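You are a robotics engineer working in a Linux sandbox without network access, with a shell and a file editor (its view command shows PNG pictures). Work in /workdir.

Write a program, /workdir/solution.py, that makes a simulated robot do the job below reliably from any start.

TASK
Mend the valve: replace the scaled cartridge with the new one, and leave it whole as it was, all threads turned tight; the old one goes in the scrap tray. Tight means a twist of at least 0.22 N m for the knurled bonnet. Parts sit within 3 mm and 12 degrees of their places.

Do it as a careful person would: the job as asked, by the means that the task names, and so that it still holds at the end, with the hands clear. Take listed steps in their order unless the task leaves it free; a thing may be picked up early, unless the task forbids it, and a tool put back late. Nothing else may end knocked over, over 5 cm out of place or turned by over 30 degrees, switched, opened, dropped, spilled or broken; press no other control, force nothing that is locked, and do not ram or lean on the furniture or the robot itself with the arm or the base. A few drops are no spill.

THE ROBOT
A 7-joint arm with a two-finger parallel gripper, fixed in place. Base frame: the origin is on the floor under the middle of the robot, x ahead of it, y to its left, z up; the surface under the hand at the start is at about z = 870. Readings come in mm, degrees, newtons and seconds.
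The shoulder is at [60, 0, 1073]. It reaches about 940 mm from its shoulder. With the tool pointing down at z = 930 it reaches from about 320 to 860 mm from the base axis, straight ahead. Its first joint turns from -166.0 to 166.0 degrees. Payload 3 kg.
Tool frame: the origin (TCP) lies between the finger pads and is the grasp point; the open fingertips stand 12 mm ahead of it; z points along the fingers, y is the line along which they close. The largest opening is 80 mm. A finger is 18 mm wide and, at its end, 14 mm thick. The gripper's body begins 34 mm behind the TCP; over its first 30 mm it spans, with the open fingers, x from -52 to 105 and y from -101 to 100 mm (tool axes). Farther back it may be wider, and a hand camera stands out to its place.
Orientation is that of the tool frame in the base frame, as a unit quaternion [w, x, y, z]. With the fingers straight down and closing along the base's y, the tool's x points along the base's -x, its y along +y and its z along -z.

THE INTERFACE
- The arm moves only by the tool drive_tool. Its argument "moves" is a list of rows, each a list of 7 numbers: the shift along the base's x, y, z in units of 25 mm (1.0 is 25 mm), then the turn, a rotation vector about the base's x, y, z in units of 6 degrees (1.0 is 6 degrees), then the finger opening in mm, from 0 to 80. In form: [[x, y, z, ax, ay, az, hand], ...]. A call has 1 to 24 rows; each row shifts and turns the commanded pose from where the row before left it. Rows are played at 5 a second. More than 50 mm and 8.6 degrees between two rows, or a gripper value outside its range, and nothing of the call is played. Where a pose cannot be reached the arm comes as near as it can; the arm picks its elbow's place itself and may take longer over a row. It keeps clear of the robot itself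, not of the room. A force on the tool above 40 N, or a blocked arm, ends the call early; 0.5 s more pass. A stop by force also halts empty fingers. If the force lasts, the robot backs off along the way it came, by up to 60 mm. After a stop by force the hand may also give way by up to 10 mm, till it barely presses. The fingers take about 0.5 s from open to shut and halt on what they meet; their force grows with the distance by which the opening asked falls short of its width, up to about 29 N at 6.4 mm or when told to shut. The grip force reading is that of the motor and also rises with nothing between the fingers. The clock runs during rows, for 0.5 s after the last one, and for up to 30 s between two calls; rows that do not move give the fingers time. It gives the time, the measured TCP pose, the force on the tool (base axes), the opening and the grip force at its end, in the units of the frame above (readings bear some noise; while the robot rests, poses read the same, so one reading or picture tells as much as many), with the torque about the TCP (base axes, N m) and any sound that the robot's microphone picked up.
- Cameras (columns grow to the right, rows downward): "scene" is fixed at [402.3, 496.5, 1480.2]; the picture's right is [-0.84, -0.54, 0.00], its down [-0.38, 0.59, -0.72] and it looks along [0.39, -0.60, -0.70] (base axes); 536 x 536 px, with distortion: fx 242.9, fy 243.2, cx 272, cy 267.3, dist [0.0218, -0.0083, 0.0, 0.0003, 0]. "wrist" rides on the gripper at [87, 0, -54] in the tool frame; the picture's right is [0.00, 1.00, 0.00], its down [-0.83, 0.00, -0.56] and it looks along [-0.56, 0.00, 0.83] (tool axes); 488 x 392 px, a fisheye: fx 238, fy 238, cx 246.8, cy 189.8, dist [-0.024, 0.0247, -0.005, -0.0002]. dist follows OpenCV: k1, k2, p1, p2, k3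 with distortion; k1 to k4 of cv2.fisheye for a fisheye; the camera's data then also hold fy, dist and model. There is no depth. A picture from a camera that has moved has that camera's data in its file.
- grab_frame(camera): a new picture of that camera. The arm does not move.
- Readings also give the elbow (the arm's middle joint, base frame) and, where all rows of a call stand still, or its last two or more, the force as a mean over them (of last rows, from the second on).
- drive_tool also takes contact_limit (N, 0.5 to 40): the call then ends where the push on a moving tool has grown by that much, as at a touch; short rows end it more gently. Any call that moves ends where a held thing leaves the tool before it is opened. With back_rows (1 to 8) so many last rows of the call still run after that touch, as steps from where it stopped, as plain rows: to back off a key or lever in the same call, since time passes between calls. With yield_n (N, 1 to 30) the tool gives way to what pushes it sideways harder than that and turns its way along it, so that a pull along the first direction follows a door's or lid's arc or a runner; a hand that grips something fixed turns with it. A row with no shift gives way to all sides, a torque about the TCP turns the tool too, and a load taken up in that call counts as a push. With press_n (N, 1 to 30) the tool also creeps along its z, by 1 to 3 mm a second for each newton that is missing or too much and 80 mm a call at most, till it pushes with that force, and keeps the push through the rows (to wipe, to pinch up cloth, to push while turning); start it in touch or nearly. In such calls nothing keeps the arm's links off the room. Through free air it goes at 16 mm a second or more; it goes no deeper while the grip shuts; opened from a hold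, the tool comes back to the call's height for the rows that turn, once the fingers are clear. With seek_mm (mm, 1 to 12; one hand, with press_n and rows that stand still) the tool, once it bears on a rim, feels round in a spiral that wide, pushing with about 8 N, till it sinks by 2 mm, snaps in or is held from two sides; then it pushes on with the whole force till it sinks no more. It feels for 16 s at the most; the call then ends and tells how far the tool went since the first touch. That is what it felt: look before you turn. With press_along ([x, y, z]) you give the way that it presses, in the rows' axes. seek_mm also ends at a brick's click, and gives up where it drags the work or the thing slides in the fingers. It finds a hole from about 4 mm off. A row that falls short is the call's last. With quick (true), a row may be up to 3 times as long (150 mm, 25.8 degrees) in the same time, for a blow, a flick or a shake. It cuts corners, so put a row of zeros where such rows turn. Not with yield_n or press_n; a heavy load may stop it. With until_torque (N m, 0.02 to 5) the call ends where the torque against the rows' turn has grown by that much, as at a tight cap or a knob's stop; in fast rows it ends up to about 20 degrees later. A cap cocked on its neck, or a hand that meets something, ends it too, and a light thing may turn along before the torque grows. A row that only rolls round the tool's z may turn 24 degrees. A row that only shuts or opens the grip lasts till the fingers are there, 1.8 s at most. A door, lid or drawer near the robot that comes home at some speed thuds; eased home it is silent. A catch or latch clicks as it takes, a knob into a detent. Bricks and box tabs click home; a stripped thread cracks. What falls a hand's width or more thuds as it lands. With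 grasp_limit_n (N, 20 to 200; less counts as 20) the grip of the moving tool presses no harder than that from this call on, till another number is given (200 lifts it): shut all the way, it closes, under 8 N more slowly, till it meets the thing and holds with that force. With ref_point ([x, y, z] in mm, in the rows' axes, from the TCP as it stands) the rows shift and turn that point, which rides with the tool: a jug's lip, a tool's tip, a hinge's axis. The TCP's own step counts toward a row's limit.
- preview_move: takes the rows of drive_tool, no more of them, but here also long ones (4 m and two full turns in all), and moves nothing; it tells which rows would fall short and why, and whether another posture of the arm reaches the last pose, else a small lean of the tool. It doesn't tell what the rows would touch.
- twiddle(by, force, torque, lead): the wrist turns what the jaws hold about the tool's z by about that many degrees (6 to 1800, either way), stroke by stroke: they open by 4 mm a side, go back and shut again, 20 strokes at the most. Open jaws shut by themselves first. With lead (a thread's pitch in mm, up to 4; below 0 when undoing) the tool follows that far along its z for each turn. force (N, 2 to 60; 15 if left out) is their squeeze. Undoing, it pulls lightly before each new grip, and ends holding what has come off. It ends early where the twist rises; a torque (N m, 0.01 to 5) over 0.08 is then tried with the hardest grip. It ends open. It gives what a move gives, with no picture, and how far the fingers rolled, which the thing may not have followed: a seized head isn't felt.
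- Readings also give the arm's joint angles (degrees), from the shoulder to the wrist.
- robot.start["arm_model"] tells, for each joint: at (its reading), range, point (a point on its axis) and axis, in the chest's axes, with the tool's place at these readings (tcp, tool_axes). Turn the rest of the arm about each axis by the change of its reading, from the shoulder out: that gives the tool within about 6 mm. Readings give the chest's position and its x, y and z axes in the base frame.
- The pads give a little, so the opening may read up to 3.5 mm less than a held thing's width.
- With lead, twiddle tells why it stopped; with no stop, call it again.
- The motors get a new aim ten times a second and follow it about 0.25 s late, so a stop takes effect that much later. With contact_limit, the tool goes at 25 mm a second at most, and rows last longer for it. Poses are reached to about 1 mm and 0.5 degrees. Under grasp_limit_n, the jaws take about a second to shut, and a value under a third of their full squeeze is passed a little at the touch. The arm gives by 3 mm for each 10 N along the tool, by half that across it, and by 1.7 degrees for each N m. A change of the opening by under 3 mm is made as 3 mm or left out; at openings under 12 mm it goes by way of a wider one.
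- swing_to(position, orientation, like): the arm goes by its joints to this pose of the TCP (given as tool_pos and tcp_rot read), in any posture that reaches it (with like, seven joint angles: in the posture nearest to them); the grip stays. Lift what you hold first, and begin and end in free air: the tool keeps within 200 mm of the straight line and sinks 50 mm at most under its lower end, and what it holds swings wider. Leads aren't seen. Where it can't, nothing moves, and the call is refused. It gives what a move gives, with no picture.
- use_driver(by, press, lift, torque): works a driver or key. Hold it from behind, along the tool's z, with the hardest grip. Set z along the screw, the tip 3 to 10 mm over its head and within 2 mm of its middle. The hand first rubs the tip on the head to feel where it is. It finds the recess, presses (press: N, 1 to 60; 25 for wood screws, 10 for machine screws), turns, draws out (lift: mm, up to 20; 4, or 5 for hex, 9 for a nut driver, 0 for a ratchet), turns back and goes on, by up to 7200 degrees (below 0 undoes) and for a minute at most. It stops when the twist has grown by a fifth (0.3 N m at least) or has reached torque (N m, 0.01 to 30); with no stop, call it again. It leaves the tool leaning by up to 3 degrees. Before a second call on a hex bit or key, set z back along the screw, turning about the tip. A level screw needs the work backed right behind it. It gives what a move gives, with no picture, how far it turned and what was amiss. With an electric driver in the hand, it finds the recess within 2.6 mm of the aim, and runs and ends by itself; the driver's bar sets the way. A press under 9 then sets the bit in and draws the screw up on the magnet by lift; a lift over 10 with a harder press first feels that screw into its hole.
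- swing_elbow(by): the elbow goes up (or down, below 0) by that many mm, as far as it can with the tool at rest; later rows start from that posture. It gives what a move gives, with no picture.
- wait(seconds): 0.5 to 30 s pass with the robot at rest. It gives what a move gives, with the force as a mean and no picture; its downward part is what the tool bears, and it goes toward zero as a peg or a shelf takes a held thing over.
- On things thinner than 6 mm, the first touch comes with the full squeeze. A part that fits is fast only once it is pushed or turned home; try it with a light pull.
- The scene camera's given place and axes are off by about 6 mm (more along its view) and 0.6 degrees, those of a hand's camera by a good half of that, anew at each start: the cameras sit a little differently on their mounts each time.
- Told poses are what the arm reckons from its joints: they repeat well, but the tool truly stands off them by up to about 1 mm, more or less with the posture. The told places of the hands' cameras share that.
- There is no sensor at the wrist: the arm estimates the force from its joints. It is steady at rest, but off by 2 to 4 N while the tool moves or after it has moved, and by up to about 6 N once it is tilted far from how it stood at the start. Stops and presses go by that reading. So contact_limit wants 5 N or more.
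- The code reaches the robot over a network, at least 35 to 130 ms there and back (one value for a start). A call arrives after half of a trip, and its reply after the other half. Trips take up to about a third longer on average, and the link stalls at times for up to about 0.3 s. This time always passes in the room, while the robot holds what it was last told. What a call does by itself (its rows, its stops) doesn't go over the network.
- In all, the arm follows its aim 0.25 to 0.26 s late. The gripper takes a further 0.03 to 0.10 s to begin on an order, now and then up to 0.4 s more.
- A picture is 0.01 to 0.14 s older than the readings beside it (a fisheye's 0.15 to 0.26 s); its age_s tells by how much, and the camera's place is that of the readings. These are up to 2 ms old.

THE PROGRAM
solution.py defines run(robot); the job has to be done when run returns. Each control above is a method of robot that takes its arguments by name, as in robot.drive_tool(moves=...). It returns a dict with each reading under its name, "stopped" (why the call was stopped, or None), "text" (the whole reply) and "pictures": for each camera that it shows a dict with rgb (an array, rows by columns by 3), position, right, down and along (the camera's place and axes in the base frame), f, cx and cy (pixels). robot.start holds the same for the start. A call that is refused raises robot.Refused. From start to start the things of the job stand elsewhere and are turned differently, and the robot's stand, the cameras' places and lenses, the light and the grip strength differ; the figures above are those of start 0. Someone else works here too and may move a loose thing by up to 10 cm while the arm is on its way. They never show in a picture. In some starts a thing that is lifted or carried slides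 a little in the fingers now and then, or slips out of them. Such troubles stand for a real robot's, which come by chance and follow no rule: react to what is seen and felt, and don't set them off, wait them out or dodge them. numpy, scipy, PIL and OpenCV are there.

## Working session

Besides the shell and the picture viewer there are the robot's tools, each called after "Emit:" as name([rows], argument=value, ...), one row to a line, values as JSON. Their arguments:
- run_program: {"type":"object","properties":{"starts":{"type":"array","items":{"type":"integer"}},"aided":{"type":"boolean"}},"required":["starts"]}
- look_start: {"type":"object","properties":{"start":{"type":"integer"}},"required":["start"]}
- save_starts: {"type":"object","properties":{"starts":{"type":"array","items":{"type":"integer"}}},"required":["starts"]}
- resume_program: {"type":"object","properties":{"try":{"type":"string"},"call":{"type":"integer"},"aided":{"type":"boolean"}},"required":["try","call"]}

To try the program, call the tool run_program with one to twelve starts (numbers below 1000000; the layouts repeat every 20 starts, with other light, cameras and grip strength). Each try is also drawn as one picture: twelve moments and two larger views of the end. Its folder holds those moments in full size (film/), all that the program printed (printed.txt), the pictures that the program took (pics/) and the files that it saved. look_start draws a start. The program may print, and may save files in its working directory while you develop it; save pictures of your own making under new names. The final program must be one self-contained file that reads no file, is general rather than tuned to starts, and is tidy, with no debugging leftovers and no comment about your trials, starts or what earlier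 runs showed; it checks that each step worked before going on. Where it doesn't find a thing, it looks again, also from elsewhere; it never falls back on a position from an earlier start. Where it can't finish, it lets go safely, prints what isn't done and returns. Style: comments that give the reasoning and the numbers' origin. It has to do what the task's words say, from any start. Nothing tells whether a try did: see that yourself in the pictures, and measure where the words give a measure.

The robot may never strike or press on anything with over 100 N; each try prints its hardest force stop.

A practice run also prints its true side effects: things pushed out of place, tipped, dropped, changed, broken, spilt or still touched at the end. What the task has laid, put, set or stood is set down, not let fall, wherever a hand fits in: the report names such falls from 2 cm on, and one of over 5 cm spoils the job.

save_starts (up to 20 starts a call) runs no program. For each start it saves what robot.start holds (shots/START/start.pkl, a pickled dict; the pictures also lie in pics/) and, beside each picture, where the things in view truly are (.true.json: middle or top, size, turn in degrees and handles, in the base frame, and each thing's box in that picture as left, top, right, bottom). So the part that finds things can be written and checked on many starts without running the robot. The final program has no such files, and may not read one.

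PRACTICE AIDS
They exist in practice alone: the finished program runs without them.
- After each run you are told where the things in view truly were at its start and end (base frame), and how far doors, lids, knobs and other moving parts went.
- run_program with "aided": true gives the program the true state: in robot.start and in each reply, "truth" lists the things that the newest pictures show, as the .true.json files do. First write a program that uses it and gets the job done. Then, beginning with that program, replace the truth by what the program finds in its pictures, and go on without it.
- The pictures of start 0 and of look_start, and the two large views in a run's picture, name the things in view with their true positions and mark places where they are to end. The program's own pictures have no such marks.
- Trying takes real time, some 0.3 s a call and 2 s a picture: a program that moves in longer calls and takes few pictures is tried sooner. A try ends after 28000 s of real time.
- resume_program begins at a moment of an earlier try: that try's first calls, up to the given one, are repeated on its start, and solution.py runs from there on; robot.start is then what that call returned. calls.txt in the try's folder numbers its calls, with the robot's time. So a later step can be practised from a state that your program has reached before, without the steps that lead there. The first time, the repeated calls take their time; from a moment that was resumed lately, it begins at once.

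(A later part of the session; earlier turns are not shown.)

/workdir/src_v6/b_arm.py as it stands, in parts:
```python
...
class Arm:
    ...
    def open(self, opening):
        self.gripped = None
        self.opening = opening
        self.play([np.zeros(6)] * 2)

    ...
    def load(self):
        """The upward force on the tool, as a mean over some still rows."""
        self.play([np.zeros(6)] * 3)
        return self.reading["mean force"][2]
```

Emit:
run_program(starts=[230,231,232,233,234,235,236,237,238,239])

```text
start 230: the program ran to its end; ended at 410 s after 301 calls; force stops 0; side effects: none; picture: runs/045_start230/film.png
truly, at the start (base frame, mm): new cartridge middle [509.0, 346.0, 900.0], turned -10.0 degrees; knurled bonnet middle [605.0, 225.0, 973.0], turned -90.0 degrees; tray top [530.0, 459.0, 874.0], turned -78.0 degrees; scrap tray middle [530.0, 459.0, 881.0], turned -78.0 degrees
truly, at the end (base frame, mm): new cartridge middle [603.0, 223.0, 972.0], turned -91.0 degrees; knurled bonnet middle [604.0, 223.0, 973.0], turned -52.0 degrees; scaled cartridge middle [528.0, 459.0, 904.0], turned -90.0 degrees; tray top [530.0, 459.0, 874.0], turned -78.0 degrees; shower valve middle [604.0, 223.0, 920.0], turned -91.0 degrees; canvas drop cloth middle [717.0, 445.0, 891.0], its own corners [[695.0, 453.0, 872.0], [773.0, 321.0, 871.0], [711.0, 394.0, 928.0], [612.0, 581.0, 872.0]], 17% lying open; scrap tray middle [530.0, 459.0, 881.0], turned -78.0 degrees; stone sample middle [520.0, 69.0, 878.0], turned -96.0 degrees; flood light head middle [758.0, -95.0, 1023.0], turned to 0.0 degrees (shut 0.0, open 60.0)
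truly, parts that move: flood light head turns from 0 (shut) to 60 (open) degrees: 0 at the start, 0 to 0 on the way, 0 at the end; island cabinet drawer slides from 0 (shut) to 400 (open) mm: 0 at the start, 0 to 0 on the way, 0 at the end; drawer cabinet drawer slides from 0 (shut) to 400 (open) mm: 0 at the start, 0 to 0 on the way, 0 at the end; flood light switch turns from 0 (shut) to 50 (open) degrees: -0 at the start, -0 to -0 on the way, -0 at the end
Trouble: the bonnet has moved.
The bonnet is tight, at 0.60 N m.
The valve is mended.

start 231: the program ran to its end; ended at 373 s after 272 calls; force stops 0; side effects: none; picture: runs/045_start231/film.png
truly, at the start (base frame, mm): new cartridge middle [418.0, 328.0, 900.0], turned 47.0 degrees; knurled bonnet middle [505.0, 225.0, 973.0], turned -90.0 degrees; scaled cartridge middle [504.0, 225.0, 972.0], turned -90.0 degrees; tray top [421.0, 474.0, 874.0], turned -87.0 degrees; scrap tray middle [421.0, 474.0, 881.0], turned -87.0 degrees
truly, at the end (base frame, mm): new cartridge middle [503.0, 226.0, 972.0], turned -90.0 degrees; knurled bonnet middle [504.0, 226.0, 973.0], turned -58.0 degrees; scaled cartridge middle [418.0, 474.0, 904.0], turned -90.0 degrees; tray top [421.0, 474.0, 874.0], turned -87.0 degrees; shower valve middle [504.0, 226.0, 920.0], turned -91.0 degrees; canvas drop cloth middle [617.0, 445.0, 891.0], its own corners [[594.0, 453.0, 872.0], [672.0, 321.0, 871.0], [611.0, 395.0, 928.0], [512.0, 581.0, 872.0]], 17% lying open; stone sample middle [420.0, 70.0, 878.0], turned -96.0 degrees; scrap tray middle [421.0, 474.0, 881.0], turned -87.0 degrees; shower valve leaflet middle [812.0, 444.0, 1003.0], turned -89.0 degrees; flood light head middle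 [658.0, -94.0, 1023.0], turned to 0.0 degrees (shut 0.0, open 60.0)
truly, parts that move: flood light head turns from 0 (shut) to 60 (open) degrees: 0 at the start, 0 to 0 on the way, 0 at the end; island cabinet drawer slides from 0 (shut) to 400 (open) mm: 0 at the start, 0 to 0 on the way, 0 at the end; drawer cabinet drawer slides from 0 (shut) to 400 (open) mm: 0 at the start, 0 to 0 on the way, 0 at the end
The bonnet is tight, at 0.92 N m.
The valve is mended.

start 232: the program ran to its end; ended at 349 s after 265 calls; force stops 0; side effects: none; picture: runs/045_start232/film.png
truly, at the start (base frame, mm): new cartridge middle [450.0, 257.0, 900.0], turned -66.0 degrees; knurled bonnet middle [605.0, 125.0, 973.0], turned -90.0 degrees; scaled cartridge middle [604.0, 125.0, 972.0], turned -90.0 degrees; tray top [558.0, 311.0, 874.0], turned -93.0 degrees; stone sample middle [521.0, -162.0, 878.0], turned -90.0 degrees; flood light head middle [758.0, -194.0, 1023.0], turned to 0.0 degrees (shut 0.0, open 60.0); stone sample middle [520.0, -30.0, 878.0], turned -96.0 degrees
truly, at the end (base frame, mm): new cartridge middle [603.0, 126.0, 972.0], turned -90.0 degrees; knurled bonnet middle [605.0, 126.0, 973.0], turned -52.0 degrees; scaled cartridge middle [557.0, 310.0, 904.0], turned -89.0 degrees; tray top [558.0, 311.0, 874.0], turned -93.0 degrees; shower valve middle [605.0, 126.0, 920.0], turned -90.0 degrees; scrap tray middle [558.0, 311.0, 881.0], turned -93.0 degrees; canvas drop cloth middle [717.0, 345.0, 891.0], its own corners [[694.0, 353.0, 872.0], [772.0, 221.0, 871.0], [711.0, 295.0, 928.0], [612.0, 481.0, 872.0]], 17% lying open; stone sample middle [520.0, -30.0, 878.0], turned -96.0 degrees; flood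 light head middle [758.0, -194.0, 1023.0], turned to 0.0 degrees (shut 0.0, open 60.0)
truly, parts that move: flood light head turns from 0 (shut) to 60 (open) degrees: 0 at the start, 0 to 0 on the way, 0 at the end; island cabinet drawer slides from 0 (shut) to 400 (open) mm: 0 at the start, 0 to 0 on the way, 0 at the end; drawer cabinet drawer slides from 0 (shut) to 400 (open) mm: 0 at the start, 0 to 0 on the way, 0 at the end; flood light switch turns from 0 (shut) to 50 (open) degrees: -0 at the start, -0 to -0 on the way, -0 at the end
The bonnet is tight, at 0.83 N m.
The valve is mended.

start 233: the program ran to its end; ended at 387 s after 293 calls; force stops 0; side effects: none; picture: runs/045_start233/film.png
truly, at the start (base frame, mm): new cartridge middle [519.0, 241.0, 900.0], turned -103.0 degrees; knurled bonnet middle [605.0, 125.0, 973.0], turned -90.0 degrees; scaled cartridge middle [604.0, 125.0, 972.0], turned -90.0 degrees; tray top [502.0, 380.0, 874.0], turned -89.0 degrees; stone sample middle [520.0, -31.0, 878.0], turned -96.0 degrees; stone sample middle [521.0, -162.0, 878.0], turned -90.0 degrees; flood light head middle [758.0, -195.0, 1023.0], turned to 0.0 degrees (shut 0.0, open 60.0)
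truly, at the end (base frame, mm): new cartridge middle [603.0, 125.0, 972.0], turned -91.0 degrees; knurled bonnet middle [605.0, 125.0, 973.0], turned -42.0 degrees; scaled cartridge middle [501.0, 381.0, 904.0], turned -90.0 degrees; tray top [502.0, 380.0, 874.0], turned -89.0 degrees; shower valve middle [605.0, 125.0, 920.0], turned -90.0 degrees; canvas drop cloth middle [717.0, 345.0, 891.0], its own corners [[695.0, 353.0, 872.0], [773.0, 221.0, 871.0], [711.0, 294.0, 928.0], [612.0, 481.0, 872.0]], 17% lying open; stone sample middle [520.0, -31.0, 878.0], turned -96.0 degrees; scrap tray middle [502.0, 380.0, 881.0], turned -89.0 degrees; flood light head middle [758.0, -195.0, 1023.0], turned to 0.0 degrees (shut 0.0, open 60.0); shower valve leaflet middle [940.0, 321.0, 1003.0], turned -93.0 degrees
truly, parts that move: flood light head turns from 0 (shut) to 60 (open) degrees: 0 at the start, 0 to 0 on the way, 0 at the end; island cabinet drawer slides from 0 (shut) to 400 (open) mm: 0 at the start, 0 to 0 on the way, 0 at the end; drawer cabinet drawer slides from 0 (shut) to 400 (open) mm: 0 at the start, 0 to 0 on the way, 0 at the end
Trouble: the new cartridge has moved.
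The bonnet is tight, at 0.75 N m.
The valve is mended.

start 234: the program ran to its end; ended at 388 s after 291 calls; force stops 0; side effects: none; picture: runs/045_start234/film.png
truly, at the start (base frame, mm): new cartridge middle [455.0, 262.0, 900.0], turned -157.0 degrees; knurled bonnet middle [555.0, 175.0, 973.0], turned -90.0 degrees; scaled cartridge middle [554.0, 175.0, 972.0], turned -90.0 degrees; tray top [465.0, 422.0, 874.0], turned -99.0 degrees; shower valve middle [555.0, 175.0, 920.0], turned -90.0 degrees; stone sample middle [470.0, 19.0, 878.0], turned -96.0 degrees; flood light head middle [708.0, -145.0, 1023.0], turned to 0.0 degrees (shut 0.0, open 60.0); stone sample middle [471.0, -112.0, 878.0], turned -90.0 degrees; flood light middle [758.0, -186.0, 955.0], turned -130.0 degrees; canvas drop cloth middle [667.0, 395.0, 891.0], its own corners [[645.0, 403.0, 872.0], [723.0, 271.0, 871.0], [661.0, 344.0, 928.0], [562.0, 531.0, 872.0]], 17% lying open
truly, at the end (base frame, mm): new cartridge middle [554.0, 176.0, 972.0], turned -90.0 degrees; knurled bonnet middle [556.0, 175.0, 973.0], turned -47.0 degrees; scaled cartridge middle [464.0, 421.0, 904.0], turned -90.0 degrees; tray top [465.0, 422.0, 874.0], turned -99.0 degrees; shower valve middle [556.0, 175.0, 920.0], turned -90.0 degrees; canvas drop cloth middle [667.0, 395.0, 891.0], its own corners [[645.0, 403.0, 872.0], [723.0, 271.0, 871.0], [661.0, 344.0, 928.0], [562.0, 531.0, 872.0]], 17% lying open; stone sample middle [470.0, 19.0, 878.0], turned -96.0 degrees; scrap tray middle [465.0, 422.0, 881.0], turned -99.0 degrees; flood light head middle [708.0, -145.0, 1023.0], turned to 0.0 degrees (shut 0.0, open 60.0); shower valve leaflet middle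 [895.0, 351.0, 1003.0], turned -85.0 degrees
truly, parts that move: flood light head turns from 0 (shut) to 60 (open) degrees: 0 at the start, 0 to 0 on the way, 0 at the end; island cabinet drawer slides from 0 (shut) to 400 (open) mm: 0 at the start, 0 to 0 on the way, 0 at the end; drawer cabinet drawer slides from 0 (shut) to 400 (open) mm: 0 at the start, 0 to 0 on the way, 0 at the end
Trouble: the new cartridge has moved.
The bonnet is tight, at 0.62 N m.
The valve is mended.

start 235: the program ran to its end; ended at 350 s after 264 calls; force stops 0; side effects: none; picture: runs/045_start235/film.png
truly, at the start (base frame, mm): new cartridge middle [468.0, 419.0, 900.0], turned -94.0 degrees; knurled bonnet middle [605.0, 275.0, 973.0], turned -90.0 degrees; scaled cartridge middle [603.0, 275.0, 972.0], turned -90.0 degrees; tray top [580.0, 423.0, 874.0], turned -123.0 degrees; flood light head middle [758.0, -44.0, 1023.0], turned to 0.0 degrees (shut 0.0, open 60.0); stone sample middle [521.0, -12.0, 878.0], turned -90.0 degrees; stone sample middle [520.0, 120.0, 878.0], turned -96.0 degrees; hammer middle [720.0, -300.0, 886.0], turned -175.0 degrees; flood light switch middle [797.0, -168.0, 915.0], turned to -0.0 degrees (shut 0.0, open 50.0); flood light middle [808.0, -86.0, 955.0], turned -130.0 degrees; battery pack middle [858.0, -128.0, 924.0], turned -130.0 degrees
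truly, at the end (base frame, mm): new cartridge middle [603.0, 276.0, 972.0], turned -90.0 degrees; knurled bonnet middle [605.0, 275.0, 973.0], turned -56.0 degrees; scaled cartridge middle [578.0, 423.0, 904.0], turned -90.0 degrees; tray top [580.0, 423.0, 874.0], turned -123.0 degrees; shower valve middle [605.0, 275.0, 920.0], turned -90.0 degrees; scrap tray middle [580.0, 423.0, 881.0], turned -123.0 degrees; canvas drop cloth middle [717.0, 495.0, 891.0], its own corners [[694.0, 503.0, 872.0], [772.0, 371.0, 871.0], [711.0, 445.0, 928.0], [612.0, 631.0, 872.0]], 17% lying open; stone sample middle [520.0, 120.0, 878.0], turned -96.0 degrees; flood light head middle [758.0, -44.0, 1023.0], turned to 0.0 degrees (shut 0.0, open 60.0); shower valve leaflet middle [939.0, 444.0, 1003.0], turned -86.0 degrees
truly, parts that move: flood light head turns from 0 (shut) to 60 (open) degrees: 0 at the start, 0 to 0 on the way, 0 at the end; flood light switch turns from 0 (shut) to 50 (open) degrees: -0 at the start, -0 to -0 on the way, -0 at the end; island cabinet drawer slides from 0 (shut) to 400 (open) mm: 0 at the start, 0 to 0 on the way, 0 at the end; drawer cabinet drawer slides from 0 (shut) to 400 (open) mm: 0 at the start, 0 to 0 on the way, 0 at the end
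The bonnet is tight, at 0.72 N m.
The valve is mended.

start 236: the program ran to its end; ended at 354 s after 280 calls; force stops 0; side effects: none; picture: runs/045_start236/film.png
truly, at the start (base frame, mm): new cartridge middle [403.0, 337.0, 900.0], turned -95.0 degrees; knurled bonnet middle [555.0, 175.0, 973.0], turned -90.0 degrees; scaled cartridge middle [554.0, 175.0, 972.0], turned -90.0 degrees; tray top [505.0, 370.0, 874.0], turned -90.0 degrees; shower valve middle [555.0, 175.0, 920.0], turned -90.0 degrees; stone sample middle [470.0, 19.0, 878.0], turned -96.0 degrees; scrap tray middle [505.0, 370.0, 881.0], turned -90.0 degrees; stone sample middle [471.0, -112.0, 878.0], turned -90.0 degrees
truly, at the end (base frame, mm): new cartridge middle [555.0, 176.0, 972.0], turned -90.0 degrees; knurled bonnet middle [557.0, 176.0, 973.0], turned 2.0 degrees; scaled cartridge middle [504.0, 371.0, 904.0], turned -90.0 degrees; tray top [505.0, 370.0, 874.0], turned -90.0 degrees; shower valve middle [557.0, 176.0, 920.0], turned -90.0 degrees; scrap tray middle [505.0, 370.0, 881.0], turned -90.0 degrees; canvas drop cloth middle [667.0, 395.0, 891.0], its own corners [[645.0, 403.0, 872.0], [723.0, 271.0, 871.0], [661.0, 344.0, 928.0], [562.0, 531.0, 872.0]], 17% lying open; stone sample middle [470.0, 19.0, 878.0], turned -96.0 degrees; flood light head middle [708.0, -145.0, 1023.0], turned to 0.0 degrees (shut 0.0, open 60.0)
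truly, parts that move: flood light head turns from 0 (shut) to 60 (open) degrees: 0 at the start, 0 to 0 on the way, 0 at the end; island cabinet drawer slides from 0 (shut) to 400 (open) mm: 0 at the start, 0 to 0 on the way, 0 at the end; drawer cabinet drawer slides from 0 (shut) to 400 (open) mm: 0 at the start, 0 to 0 on the way, 0 at the end
The bonnet is tight, at 0.49 N m.
The valve is mended.

start 237: the program ran to its end; ended at 348 s after 261 calls; force stops 0; side effects: none; picture: runs/045_start237/film.png
truly, at the start (base frame, mm): new cartridge middle [455.0, 311.0, 900.0], turned -81.0 degrees; knurled bonnet middle [555.0, 225.0, 973.0], turned -90.0 degrees; scaled cartridge middle [554.0, 225.0, 972.0], turned -90.0 degrees; tray top [552.0, 361.0, 874.0], turned -88.0 degrees; shower valve middle [555.0, 225.0, 920.0], turned -90.0 degrees; stone sample middle [470.0, 69.0, 878.0], turned -96.0 degrees; flood light head middle [708.0, -95.0, 1023.0], turned to 0.0 degrees (shut 0.0, open 60.0); stone sample middle [471.0, -62.0, 878.0], turned -90.0 degrees; scrap tray middle [552.0, 361.0, 881.0], turned -88.0 degrees
truly, at the end (base frame, mm): new cartridge middle [553.0, 226.0, 972.0], turned -90.0 degrees; knurled bonnet middle [555.0, 226.0, 973.0], turned -46.0 degrees; scaled cartridge middle [550.0, 361.0, 904.0], turned -120.0 degrees; tray top [552.0, 361.0, 874.0], turned -88.0 degrees; shower valve middle [555.0, 226.0, 920.0], turned -90.0 degrees; scrap tray middle [552.0, 361.0, 881.0], turned -88.0 degrees; canvas drop cloth middle [667.0, 445.0, 891.0], its own corners [[645.0, 453.0, 872.0], [723.0, 321.0, 871.0], [661.0, 394.0, 928.0], [562.0, 581.0, 872.0]], 17% lying open; stone sample middle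 [470.0, 69.0, 878.0], turned -96.0 degrees; shower valve leaflet middle [865.0, 378.0, 1003.0], turned -91.0 degrees; flood light head middle [708.0, -95.0, 1023.0], turned to 0.0 degrees (shut 0.0, open 60.0)
truly, parts that move: flood light head turns from 0 (shut) to 60 (open) degrees: 0 at the start, 0 to 0 on the way, 0 at the end; island cabinet drawer slides from 0 (shut) to 400 (open) mm: 0 at the start, 0 to 0 on the way, 0 at the end; drawer cabinet drawer slides from 0 (shut) to 400 (open) mm: 0 at the start, 0 to 0 on the way, 0 at the end
The bonnet is tight, at 0.56 N m.
The valve is mended.

start 238: the program ran to its end; ended at 427 s after 297 calls; force stops 0; side effects: none; picture: runs/045_start238/film.png
truly, at the start (base frame, mm): new cartridge middle [654.0, 309.0, 900.0], turned -55.0 degrees; knurled bonnet middle [655.0, 125.0, 973.0], turned -90.0 degrees; scaled cartridge middle [654.0, 125.0, 972.0], turned -90.0 degrees; tray top [558.0, 405.0, 874.0], turned -85.0 degrees; scrap tray middle [558.0, 405.0, 881.0], turned -85.0 degrees; shower valve middle [655.0, 125.0, 920.0], turned -90.0 degrees
truly, at the end (base frame, mm): new cartridge middle [654.0, 125.0, 972.0], turned -91.0 degrees; knurled bonnet middle [655.0, 125.0, 973.0], turned -41.0 degrees; scaled cartridge middle [556.0, 405.0, 904.0], turned -90.0 degrees; tray top [558.0, 405.0, 874.0], turned -85.0 degrees; shower valve middle [655.0, 125.0, 920.0], turned -90.0 degrees; canvas drop cloth middle [767.0, 345.0, 891.0], its own corners [[745.0, 353.0, 872.0], [823.0, 221.0, 871.0], [761.0, 294.0, 928.0], [662.0, 481.0, 872.0]], 17% lying open; stone sample middle [570.0, -31.0, 878.0], turned -96.0 degrees; scrap tray middle [558.0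, 405.0, 881.0], turned -85.0 degrees; flood light head middle [808.0, -195.0, 1023.0], turned to 0.0 degrees (shut 0.0, open 60.0); shower valve leaflet middle [981.0, 324.0, 1003.0], turned -83.0 degrees
truly, parts that move: flood light head turns from 0 (shut) to 60 (open) degrees: 0 at the start, 0 to 0 on the way, 0 at the end; island cabinet drawer slides from 0 (shut) to 400 (open) mm: 0 at the start, 0 to 0 on the way, 0 at the end; drawer cabinet drawer slides from 0 (shut) to 400 (open) mm: 0 at the start, 0 to 0 on the way, 0 at the end; flood light switch turns from 0 (shut) to 50 (open) degrees: -0 at the start, -0 to -0 on the way, -0 at the end
The bonnet is tight, at 0.42 N m.
The valve is mended.

start 239: the program ran to its end; ended at 455 s after 306 calls; force stops 0; side effects: none; picture: runs/045_start239/film.png
truly, at the start (base frame, mm): new cartridge middle [567.0, 228.0, 900.0], turned -169.0 degrees; knurled bonnet middle [655.0, 125.0, 973.0], turned -90.0 degrees; tray top [574.0, 391.0, 874.0], turned -79.0 degrees; stone sample middle [570.0, -30.0, 878.0], turned -96.0 degrees; stone sample middle [571.0, -162.0, 878.0], turned -90.0 degrees; shower valve middle [655.0, 125.0, 920.0], turned -90.0 degrees
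truly, at the end (base frame, mm): new cartridge middle [654.0, 127.0, 972.0], turned -90.0 degrees; knurled bonnet middle [655.0, 126.0, 973.0], turned -66.0 degrees; scaled cartridge middle [573.0, 390.0, 904.0], turned -90.0 degrees; tray top [575.0, 391.0, 874.0], turned -79.0 degrees; shower valve middle [655.0, 126.0, 920.0], turned -91.0 degrees; canvas drop cloth middle [767.0, 345.0, 891.0], its own corners [[744.0, 353.0, 872.0], [822.0, 221.0, 871.0], [761.0, 295.0, 928.0], [662.0, 481.0, 872.0]], 17% lying open; stone sample middle [570.0, -30.0, 878.0], turned -96.0 degrees; scrap tray middle [575.0, 391.0, 881.0], turned -79.0 degrees; flood light head middle [808.0, -194.0, 1023.0], turned to 0.0 degrees (shut 0.0, open 60.0); shower valve leaflet middle [985.0, 306.0, 1003.0], turned -91.0 degrees
truly, parts that move: flood light head turns from 0 (shut) to 60 (open) degrees: 0 at the start, 0 to 0 on the way, 0 at the end; island cabinet drawer slides from 0 (shut) to 400 (open) mm: 0 at the start, 0 to 0 on the way, 0 at the end; drawer cabinet drawer slides from 0 (shut) to 400 (open) mm: 0 at the start, 0 to 0 on the way, 0 at the end; flood light switch turns from 0 (shut) to 50 (open) degrees: -0 at the start, -0 to -0 on the way, -0 at the end
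The bonnet is tight, at 0.58 N m.
The valve is mended.
```

View /workdir/runs/045_start236/film.png

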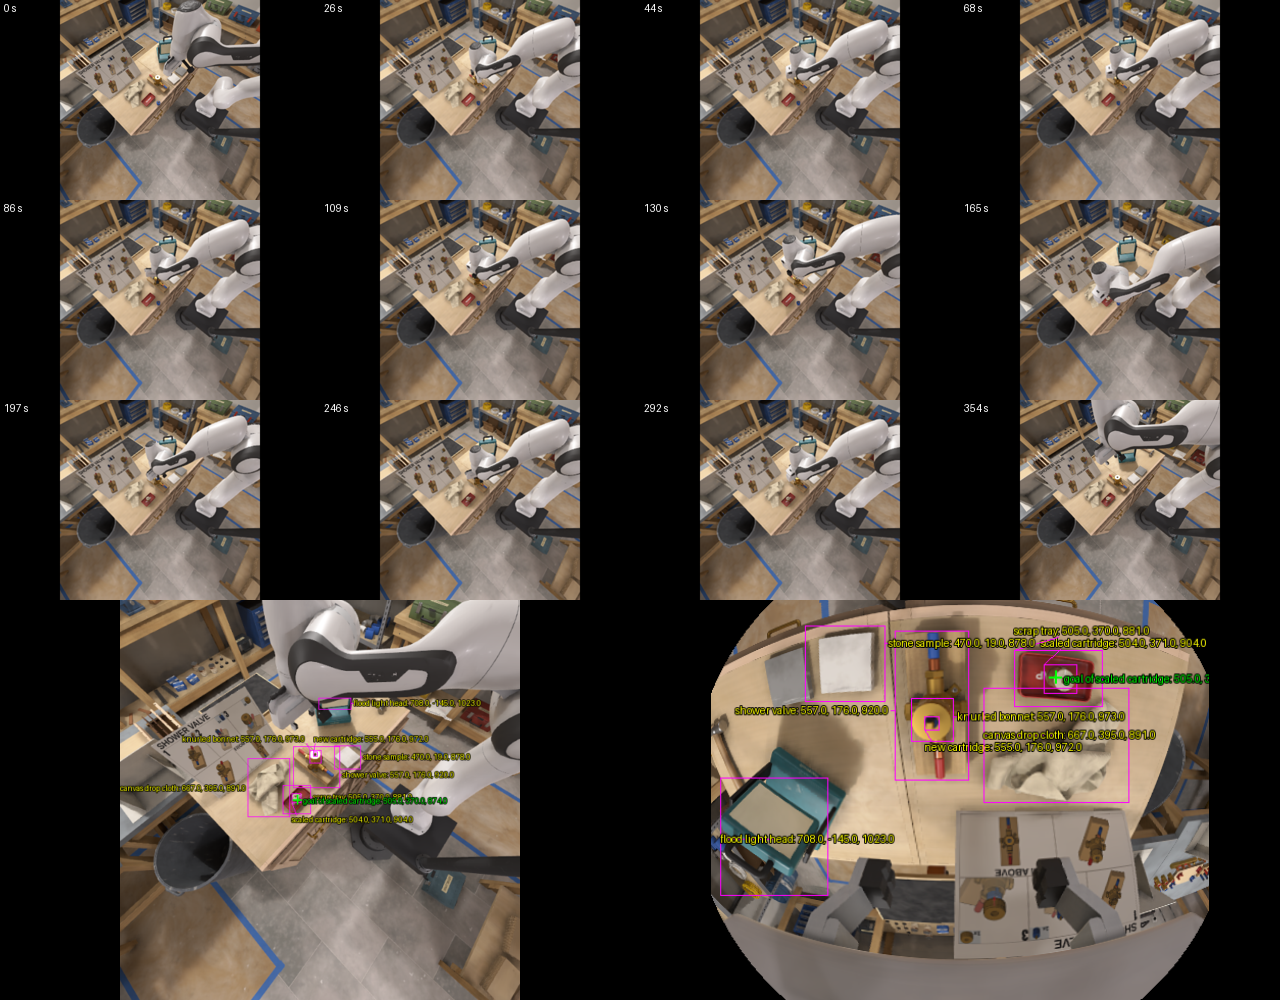

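```bash
cd /workdir && ls runs/045_start236; for d in $(ls -d runs/0[23]* | tac); do if [ -f $d/log.txt ] && grep -q "<< screw_down" $d/log.txt && grep -q "K\[" $d/log.txt; then echo $d; fi; done | head -20
```

```text
calls.txt
film
film.png
pics
printed.txt
solution.py
runs/035_start205
runs/035_start110
runs/034_start205
runs/034_start204
runs/034_start202
runs/033_start202
runs/030_start101
runs/029_start107
runs/029_start103
runs/029_start100
runs/028_start6
runs/028_start5
runs/028_start16
runs/027_start2
runs/027_start13
runs/026_start19
runs/026_start18
runs/026_start12
runs/026_start10
runs/025_start2
```

```bash
cd /workdir && for d in runs/035_start110 runs/029_start107 runs/028_start6; do echo == $d; grep -E '^#|>> (feed|screw_down|tighten|pull_off|loosen)|<< (tighten|pull_off)' $d/log.txt | grep -v PIC | awk '/>> loosen/{c=8} />> pull_off/{c=5} />> feed/{c=0} />> screw_down/{c=8} {if(c>0){print;c--}}' | sed -E 's/, /,/g; s/ [SN]\[[^ ]*//g' | cut -c1-150; grep -E '^#' $d/log.txt | grep -v PIC | tail -14 | sed -E 's/, /,/g; s/ [SN]\[[^ ]*//g' | cut -c1-150; done
```

```text
== runs/035_start110
>> loosen
#25 t31.6 1r  [605.3,226.3,977.3] h54.3 l0.3 F [-1.9,0.0,8.2] Mz -0.09 w 50.2 K[605,225,973]-90/0 V[605,225,920]-90 
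#26 t34.5 12r  [605.0,226.5,977.4] h78.1 l0.1 F [-6.5,-1.3,9.7] Mz 0.01 w 50.2 K[605,225,973]-66/0 V[605,225,920]-90 
#27 t35.3 1r  [605.0,226.5,977.4] h78.1 l0.1 F [-3.9,-0.1,2.1] Mz 0.0 w 50.2 K[605,225,973]-66/0 V[605,225,920]-90 
#28 t36.9 4r  [604.8,226.5,977.4] h90.2 l0.1 F [-3.9,0.9,3.4] Mz 0.05 w 50.2 K[605,225,973]-54/0 V[605,225,920]-90 
#30 t38.1 2r  [604.9,226.5,977.7] h90.2 l0.1 F [-2.7,1.8,0.9] Mz 0.01 w 66.1 K[605,225,973]-54/0 V[605,225,920]-90 
#31 t39.9 6r  [605.2,225.1,977.7] h-42.6 l0.1 F [-1.5,1.0,1.3] Mz -0.01 w 66.1 K[605,225,973]-54/0 V[605,225,920]-90 
#32 t40.6 1r  [604.9,225.9,977.6] h-41.9 l0.1 F [-0.4,0.2,0.4] Mz 0.0 w 66.1 K[605,225,973]-54/0 V[605,225,920]-90 
>> pull_off
#71 t100.3 3r  [604.7,226.0,986.3] h145.9 l0.1 F [-1.1,-1.6,0.9] Mz -0.17 w 50.9 K[605,225,982]16/0 V[605,225,920]-90 
#72 t101.4 3r  [604.8,225.9,992.0] h145.9 l0.1 F [-0.8,-0.9,-0.5] Mz 0.01 w 50.9 K[605,225,988]16/0 V[605,225,920]-90 
#73 t102.5 3r  [604.8,226.0,992.3] h145.9 l0.1 F [-1.3,-0.5,-0.7] Mz 0.02 w 50.9 K[605,225,988]16/0 V[605,225,920]-90 
<< pull_off True 
>> pull_off
#88 t122.4 3r  [605.0,226.2,985.9] h54.5 l0.3 F [0.1,1.1,2.0] Mz -0.09 w 50.5 K[605,226,981]15/0 V[605,226,920]-90 
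#89 t123.5 3r  [605.0,226.6,991.8] h54.5 l0.3 F [-1.2,1.8,-2.3] Mz -0.13 w 50.5 K[605,226,987]16/0 V[605,226,920]-90 
#90 t124.7 3r  [605.1,226.4,991.5] h54.5 l0.3 F [-1.4,1.8,-2.3] Mz -0.12 w 50.5 K[605,226,987]15/0 V[605,226,920]-90 
<< pull_off True 
>> pull_off
#105 t144.4 3r  [604.8,226.2,986.7] h54.4 l0.5 F [-0.9,-0.1,0.8] Mz -0.05 w 50.5 K[605,226,981]16/0 V[605,226,920]-90 
#106 t145.5 3r  [604.9,225.9,992.0] h54.4 l0.5 F [-0.7,1.0,-1.5] Mz -0.23 w 50.5 K[605,226,986]16/0 V[605,226,920]-90 
#107 t146.7 3r  [604.9,225.9,991.8] h54.4 l0.5 F [-0.7,0.9,-1.5] Mz -0.22 w 50.5 K[605,226,986]16/0 V[605,226,920]-90 
<< pull_off True 
>> screw_down
#203 t269.8 2r  [604.0,226.2,985.9] h90.4 l0.2 F [-2.4,-0.7,2.5] Mz -0.07 w 65.7 K[606,229,983]54/4 V[605,226,920]-90 
#204 t271.1 4r  [603.9,226.4,985.9] h173.3 l0.4 F [-1.7,0.6,0.2] Mz -0.11 w 65.7 K[606,229,983]54/4 V[605,226,920]-90 
#205 t271.8 1r  [604.2,226.4,985.6] h172.9 l0.4 F [-1.8,0.9,0.3] Mz -0.16 w 65.7 K[606,229,983]54/4 V[605,226,920]-90 
#206 t273.0 2r  [604.2,226.5,985.5] h173.0 l0.4 F [-1.5,1.0,-0.5] Mz -0.1 w 50.5 K[605,226,982]52/3 V[605,226,920]-90 
#207 t273.7 1r  [604.2,226.5,985.5] h173.0 l0.4 F [-1.5,0.9,1.6] Mz -0.09 w 50.5 K[605,226,982]52/3 V[605,226,920]-90 
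#208 t276.6 9r until [605.3,225.8,985.5] h-23.4 l0.6 F [0.0,-0.5,1.1] Mz -0.15 w 50.5 K[605,225,982]-145/3 V[605,226,920]-90 
#209 t278.1 2r  [605.3,225.8,985.4] h-23.5 l0.6 F [-4.2,-1.6,-1.4] Mz -0.17 w 66.5 K[605,226,981]-145/0 V[605,226,920]-90 
#386 t442.1 1r  [604.4,225.9,977.2] h127.0 l0.1 F [-5.3,-0.1,4.0] Mz 0.02 w 50.9 K[604,225,973]-140/0 V[604,225,920]-90 
#387 t442.8 1r  [604.4,225.9,977.2] h124.7 l0.0 F [-1.8,-0.1,3.8] Mz 0.05 w 50.9 K[604,225,973]-142/0 V[604,225,920]-90 
#388 t443.6 1r  [604.4,225.9,977.2] h123.0 l0.0 F [-4.8,-0.8,4.3] Mz 0.1 w 50.9 K[604,225,973]-144/0 V[604,225,920]-90 
#389 t444.4 1r  [604.4,225.9,977.2] h120.7 l0.0 F [-4.0,-1.4,7.1] Mz -0.09 w 50.9 K[604,225,973]-146/0 V[604,225,920]-90 
#390 t445.1 1r  [604.4,225.9,977.2] h119.1 l0.0 F [-5.1,-1.3,2.6] Mz -0.03 w 50.9 K[604,226,973]-148/0 V[604,226,920]-90 
#391 t445.9 1r  [604.5,226.0,977.1] h117.3 l0.1 F [-3.3,0.6,7.6] Mz 0.02 w 50.9 K[604,226,973]-150/0 V[604,226,920]-90 
#392 t446.6 1r  [604.6,226.0,977.1] h115.5 l0.3 F [-6.5,-0.7,7.9] Mz 0.29 w 50.9 K[605,226,973]-151/0 V[605,226,920]-90 
#393 t447.4 1r  [604.6,226.1,976.9] h113.5 l0.3 F [-3.8,-1.8,8.8] Mz 0.24 w 50.9 K[605,226,973]-153/0 V[605,226,920]-90 
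#394 t448.1 1r  [604.7,226.4,976.9] h111.8 l0.3 F [-5.2,-2.4,7.4] Mz 0.35 w 50.9 K[605,226,973]-155/0 V[605,226,920]-90 
#395 t449.1 1r  [604.5,226.4,976.8] h110.1 l0.3 F [-0.1,0.4,8.3] Mz 0.53 w 50.9 K[605,226,973]-156/0 V[605,226,920]-91 
#396 t450.6 2r  [604.2,226.2,976.7] h110.0 l0.2 F [-2.5,0.6,0.0] Mz -0.04 w 65.7 K[604,226,973]-156/0 V[604,226,920]-91 
#397 t452.1 5r  [604.2,225.7,1057.1] h108.8 l0.2 F [0.5,0.8,0.7] Mz -0.02 w 65.7 K[604,226,973]-156/0 V[604,226,920]-91 
#398 t453.3 3r  [604.3,225.9,1059.8] h108.8 l0.3 F [-0.2,1.7,-0.9] Mz -0.12 w 65.7 K[604,226,973]-156/0 V[604,226,920]-91 
#399 t454.6 4r  [604.5,267.7,1060.1] h90.1 l0.3 F [-3.1,-0.9,-0.9] Mz -0.1 w 65.7 K[604,226,973]-156/0 V[604,226,920]-91 
== runs/029_start107
>> loosen
#24 t33.7 1r  [603.8,174.9,977.7] h54.2 l0.0 F [-3.2,-1.1,7.4] Mz -0.16 w 49.9 K[605,175,973]-90/0 V[605,175,920]-90 
#25 t36.7 12r  [604.0,174.8,977.8] h77.9 l0.0 F [-3.1,-1.3,7.9] Mz 0.05 w 49.9 K[605,175,973]-66/0 V[605,175,920]-90 
#26 t37.6 1r  [604.0,174.8,977.8] h77.9 l0.1 F [-4.3,-0.4,2.4] Mz 0.16 w 49.9 K[605,175,973]-66/0 V[605,175,920]-90 
#27 t39.1 4r  [604.1,174.8,977.9] h90.1 l0.2 F [-2.0,0.6,2.4] Mz 0.2 w 49.9 K[605,175,973]-54/0 V[605,175,920]-90 
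#29 t40.6 2r  [604.0,174.8,977.9] h90.1 l0.1 F [-1.7,0.3,-0.4] Mz 0.17 w 65.8 K[605,175,973]-55/0 V[605,175,920]-90 
#30 t42.5 6r  [604.0,175.5,977.7] h-47.0 l0.1 F [0.3,-1.6,-0.5] Mz -0.11 w 65.8 K[605,175,973]-55/0 V[605,175,920]-90 
#31 t43.3 1r  [603.6,175.1,977.9] h-46.7 l0.1 F [-0.8,-1.2,-0.5] Mz -0.1 w 65.8 K[605,175,973]-55/0 V[605,175,920]-90 
>> screw_down
#258 t415.5 2r  [604.2,175.4,986.4] h90.3 l0.2 F [-1.6,0.7,-2.8] Mz -0.14 w 65.8 K[604,176,981]8/0 V[604,176,920]-90 
#259 t416.9 4r  [604.2,175.0,986.2] h169.0 l0.1 F [-0.2,0.7,-0.6] Mz 0.06 w 65.8 K[604,176,981]8/0 V[604,176,920]-90 
#260 t417.8 1r  [604.1,175.0,986.2] h168.5 l0.1 F [-1.1,0.5,-0.7] Mz 0.04 w 65.8 K[604,176,981]8/0 V[604,176,920]-90 
#261 t419.0 2r  [604.2,175.3,986.2] h168.5 l0.1 F [-1.0,-0.2,0.1] Mz 0.08 w 50.5 K[604,176,981]8/0 V[604,176,920]-90 
#262 t419.8 1r  [604.2,175.3,986.2] h168.5 l0.1 F [-1.3,-0.4,2.4] Mz 0.03 w 50.5 K[604,176,981]8/0 V[604,176,920]-90 
#263 t422.3 9r until [603.8,175.9,985.2] h-27.5 l0.3 F [-2.5,-1.8,2.1] Mz 0.08 w 50.5 K[604,176,980]172/0 V[604,176,920]-90 
#264 t423.3 2r  [604.3,175.5,984.7] h-27.2 l0.1 F [-2.3,-1.5,-0.7] Mz 0.11 w 65.5 K[604,176,980]172/0 V[604,176,920]-90 
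#337 t512.1 1r  [603.7,174.9,977.7] h102.9 l0.3 F [-4.6,-1.0,9.9] Mz 0.11 w 50.5 K[604,175,973]13/0 V[604,175,920]-90 
#338 t512.9 1r  [603.7,174.9,977.7] h101.1 l0.3 F [-0.8,0.0,9.8] Mz 0.16 w 50.5 K[604,175,973]11/0 V[604,175,920]-90 
#339 t513.8 1r  [603.7,174.9,977.7] h98.9 l0.4 F [-0.8,0.2,6.7] Mz 0.05 w 50.5 K[604,175,973]9/0 V[604,175,920]-90 
#340 t514.6 1r  [603.8,175.1,977.4] h97.1 l0.3 F [-5.5,-2.7,11.1] Mz 0.08 w 50.5 K[604,175,973]7/0 V[604,175,920]-90 
#341 t515.5 1r  [603.8,175.1,977.4] h94.9 l0.3 F [0.3,-2.7,4.8] Mz 0.08 w 50.5 K[604,175,973]5/0 V[604,175,920]-90 
#342 t516.3 1r  [603.9,175.2,977.4] h93.3 l0.3 F [-4.5,-2.6,13.4] Mz 0.29 w 50.5 K[604,175,973]3/0 V[604,175,920]-90 
#343 t517.1 1r  [603.9,175.2,977.4] h91.5 l0.3 F [-5.7,-3.3,8.7] Mz 0.27 w 50.5 K[604,175,973]1/0 V[604,175,920]-90 
#344 t518.0 1r  [603.9,175.2,977.4] h89.6 l0.1 F [-0.4,-3.3,8.6] Mz 0.41 w 50.5 K[604,175,973]0/0 V[604,175,920]-90 
#345 t518.8 1r  [603.9,175.3,977.4] h87.7 l0.1 F [-1.5,-3.7,8.2] Mz 0.3 w 50.5 K[604,176,973]-1/0 V[604,176,920]-90 
#346 t519.6 1r  [603.9,175.2,977.4] h85.8 l0.2 F [-1.2,-1.8,5.8] Mz 0.35 w 50.5 K[604,176,973]-1/0 V[604,176,920]-90 
#347 t521.7 2r  [603.8,175.2,977.4] h85.7 l0.2 F [-0.8,-0.1,-0.8] Mz -0.03 w 65.5 K[604,176,973]-1/0 V[604,176,920]-90 
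#348 t523.4 5r  [603.8,175.4,1056.5] h84.7 l0.1 F [-1.5,1.0,-0.7] Mz 0.05 w 65.5 K[604,176,973]-1/0 V[604,176,920]-90 
#349 t524.6 3r  [603.7,175.4,1059.7] h84.7 l0.1 F [-0.7,-0.1,0.4] Mz -0.02 w 65.5 K[604,176,973]-1/0 V[604,176,920]-90 
#350 t525.8 3r  [603.6,216.0,1060.0] h89.8 l0.3 F [-1.3,-0.6,0.9] Mz 0.0 w 65.5 K[604,176,973]-1/0 V[604,176,920]-90 
== runs/028_start6
>> loosen
#25 t33.7 1r  [705.1,225.1,977.1] h54.8 l0.2 F [-1.2,0.0,6.7] Mz 0.0 w 49.9 K[705,225,973]-90/0 V[705,225,920]-90 
#26 t36.7 12r  [705.1,225.1,977.2] h78.6 l0.3 F [-2.0,-1.4,8.8] Mz 0.04 w 49.9 K[705,225,973]-66/0 V[705,225,920]-90 
#27 t37.5 1r  [705.0,225.1,977.2] h78.6 l0.3 F [0.4,-0.3,2.0] Mz 0.05 w 49.9 K[705,225,973]-66/0 V[705,225,920]-90 
#28 t38.9 4r  [704.9,225.1,977.3] h90.3 l0.1 F [-2.8,-1.0,2.5] Mz -0.09 w 49.9 K[705,225,973]-55/0 V[705,225,920]-90 
#30 t40.1 2r  [704.9,225.1,977.3] h90.3 l0.1 F [0.0,-0.3,1.2] Mz -0.1 w 65.8 K[705,225,973]-55/0 V[705,225,920]-90 
#31 t41.9 6r  [705.4,224.9,976.8] h-45.2 l0.2 F [0.6,0.4,-0.4] Mz 0.08 w 65.8 K[705,225,973]-55/0 V[705,225,920]-90 
#32 t42.7 1r  [705.3,225.1,978.6] h-44.6 l0.3 F [0.7,0.0,-1.2] Mz -0.03 w 65.8 K[705,225,973]-55/0 V[705,225,920]-90 
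>> screw_down
#385 t568.1 2r  [705.1,224.5,985.9] h90.4 l0.1 F [1.1,0.3,0.0] Mz 0.0 w 66.5 K[705,225,981]133/0 V[705,225,920]-90 
#386 t569.5 4r  [704.9,225.3,986.6] h170.6 l0.2 F [1.2,0.6,-1.2] Mz -0.06 w 66.5 K[705,225,981]133/0 V[705,225,920]-90 
#387 t570.4 1r  [705.1,224.8,985.3] h170.1 l0.1 F [1.2,0.2,-0.2] Mz -0.05 w 66.5 K[705,225,981]133/0 V[705,225,920]-90 
#388 t572.1 2r  [705.1,225.0,985.4] h170.1 l0.2 F [0.8,0.0,-0.6] Mz -0.04 w 50.5 K[705,225,981]133/0 V[705,225,920]-90 
#389 t572.9 1r  [705.1,225.0,985.4] h170.1 l0.2 F [1.0,-0.1,1.6] Mz -0.06 w 50.5 K[705,225,981]133/0 V[705,225,920]-90 
#390 t575.3 9r until [706.0,224.5,984.1] h-26.3 l0.1 F [4.8,1.2,0.6] Mz -0.13 w 50.5 K[705,225,980]-63/0 V[705,225,920]-90 
#391 t576.9 2r  [706.0,224.5,984.1] h-26.6 l0.2 F [0.0,0.9,0.4] Mz -0.14 w 66.5 K[705,225,980]-64/0 V[705,225,920]-90 
#464 t665.4 1r  [705.4,224.9,977.5] h104.4 l0.2 F [-3.1,-1.5,9.6] Mz -0.01 w 49.9 K[705,225,973]138/0 V[705,225,920]-90 
#465 t666.2 1r  [705.4,224.9,977.5] h102.5 l0.2 F [-3.1,-1.8,9.9] Mz -0.01 w 49.9 K[705,225,973]136/0 V[705,225,920]-90 
#466 t667.0 1r  [705.4,225.0,977.3] h100.4 l0.2 F [-3.0,-1.2,10.0] Mz -0.09 w 49.9 K[705,225,973]134/0 V[705,225,920]-90 
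#467 t667.8 1r  [705.4,225.1,977.3] h98.2 l0.2 F [-4.1,-0.8,7.8] Mz -0.09 w 49.9 K[705,225,973]132/0 V[705,225,920]-90 
#468 t668.6 1r  [705.4,225.0,977.3] h96.5 l0.2 F [-3.6,-1.6,8.7] Mz -0.12 w 49.9 K[705,225,973]130/0 V[705,225,920]-90 
#469 t669.4 1r  [705.4,225.0,977.2] h94.6 l0.2 F [-1.8,-0.8,3.5] Mz -0.02 w 49.9 K[705,225,973]128/0 V[705,225,920]-90 
#470 t670.2 1r  [705.3,225.0,977.2] h92.9 l0.3 F [1.4,0.3,2.9] Mz -0.01 w 49.9 K[705,225,973]127/0 V[705,225,920]-90 
#471 t671.1 1r  [705.4,225.1,977.1] h91.0 l0.3 F [0.2,-1.2,8.1] Mz 0.4 w 49.9 K[705,225,973]125/0 V[705,225,920]-90 
#472 t671.9 1r  [705.5,225.3,977.1] h89.4 l0.3 F [0.8,0.3,3.6] Mz 0.12 w 49.9 K[705,225,973]123/0 V[705,225,920]-90 
#473 t672.7 1r  [705.5,225.4,977.1] h87.6 l0.3 F [-0.6,-0.5,5.0] Mz 0.33 w 49.9 K[705,225,973]121/0 V[705,225,920]-91 
#474 t674.7 2r  [705.2,225.4,977.0] h87.6 l0.3 F [1.7,-0.4,0.2] Mz -0.13 w 66.0 K[705,225,973]121/0 V[705,225,920]-91 
#475 t676.3 5r  [704.8,225.2,1056.9] h86.2 l0.2 F [1.9,-1.6,-0.9] Mz 0.0 w 66.0 K[705,225,973]121/0 V[705,225,920]-91 
#476 t677.5 3r  [705.2,224.6,1060.0] h86.2 l0.3 F [1.5,-1.2,-1.8] Mz -0.07 w 66.0 K[705,225,973]121/0 V[705,225,920]-91 
#477 t678.8 3r  [705.1,265.2,1059.6] h90.5 l0.2 F [0.6,-1.9,0.3] Mz -0.13 w 66.0 K[705,225,973]121/0 V[705,225,920]-91 
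```

```bash
cd /workdir && f=$(find shots/1 -name "*wrist*.true.json" | head -1); echo $f; python3 -c "
import json,sys
d=json.load(open('$f'))
d=d if isinstance(d,list) else d.get('things',d)
for x in d:
    if any(k in str(x.get('name')) for k in ('bonnet','cartridge','valve')): print(x)
"
```

```text
shots/1/pics/000_wrist.true.json
{'name': 'new cartridge', 'centre': [628.0, 366.0, 900.0], 'size': [35.0, 38.0, 61.0], 'yaw': -61.0, 'tilt': 0, 'foot_top_z': [870.0, 931.0], 'box': [385, 197, 405, 220]}
{'name': 'knurled bonnet', 'centre': [605.0, 175.0, 973.0], 'size': [51.0, 51.0, 28.0], 'yaw': -90.0, 'tilt': 0, 'foot_top_z': [959.0, 987.0], 'box': [325, 211, 355, 241]}
{'name': 'scaled cartridge', 'centre': [604.0, 175.0, 972.0], 'size': [35.0, 38.0, 61.0], 'yaw': -90.0, 'tilt': 0, 'foot_top_z': [942.0, 1003.0], 'box': [338, 228, 348, 240]}
{'name': 'shower valve', 'centre': [605.0, 175.0, 920.0], 'size': [92.0, 240.0, 100.0], 'yaw': -90.0, 'tilt': 0, 'foot_top_z': [870.0, 970.0], 'box': [300, 146, 362, 251]}
```

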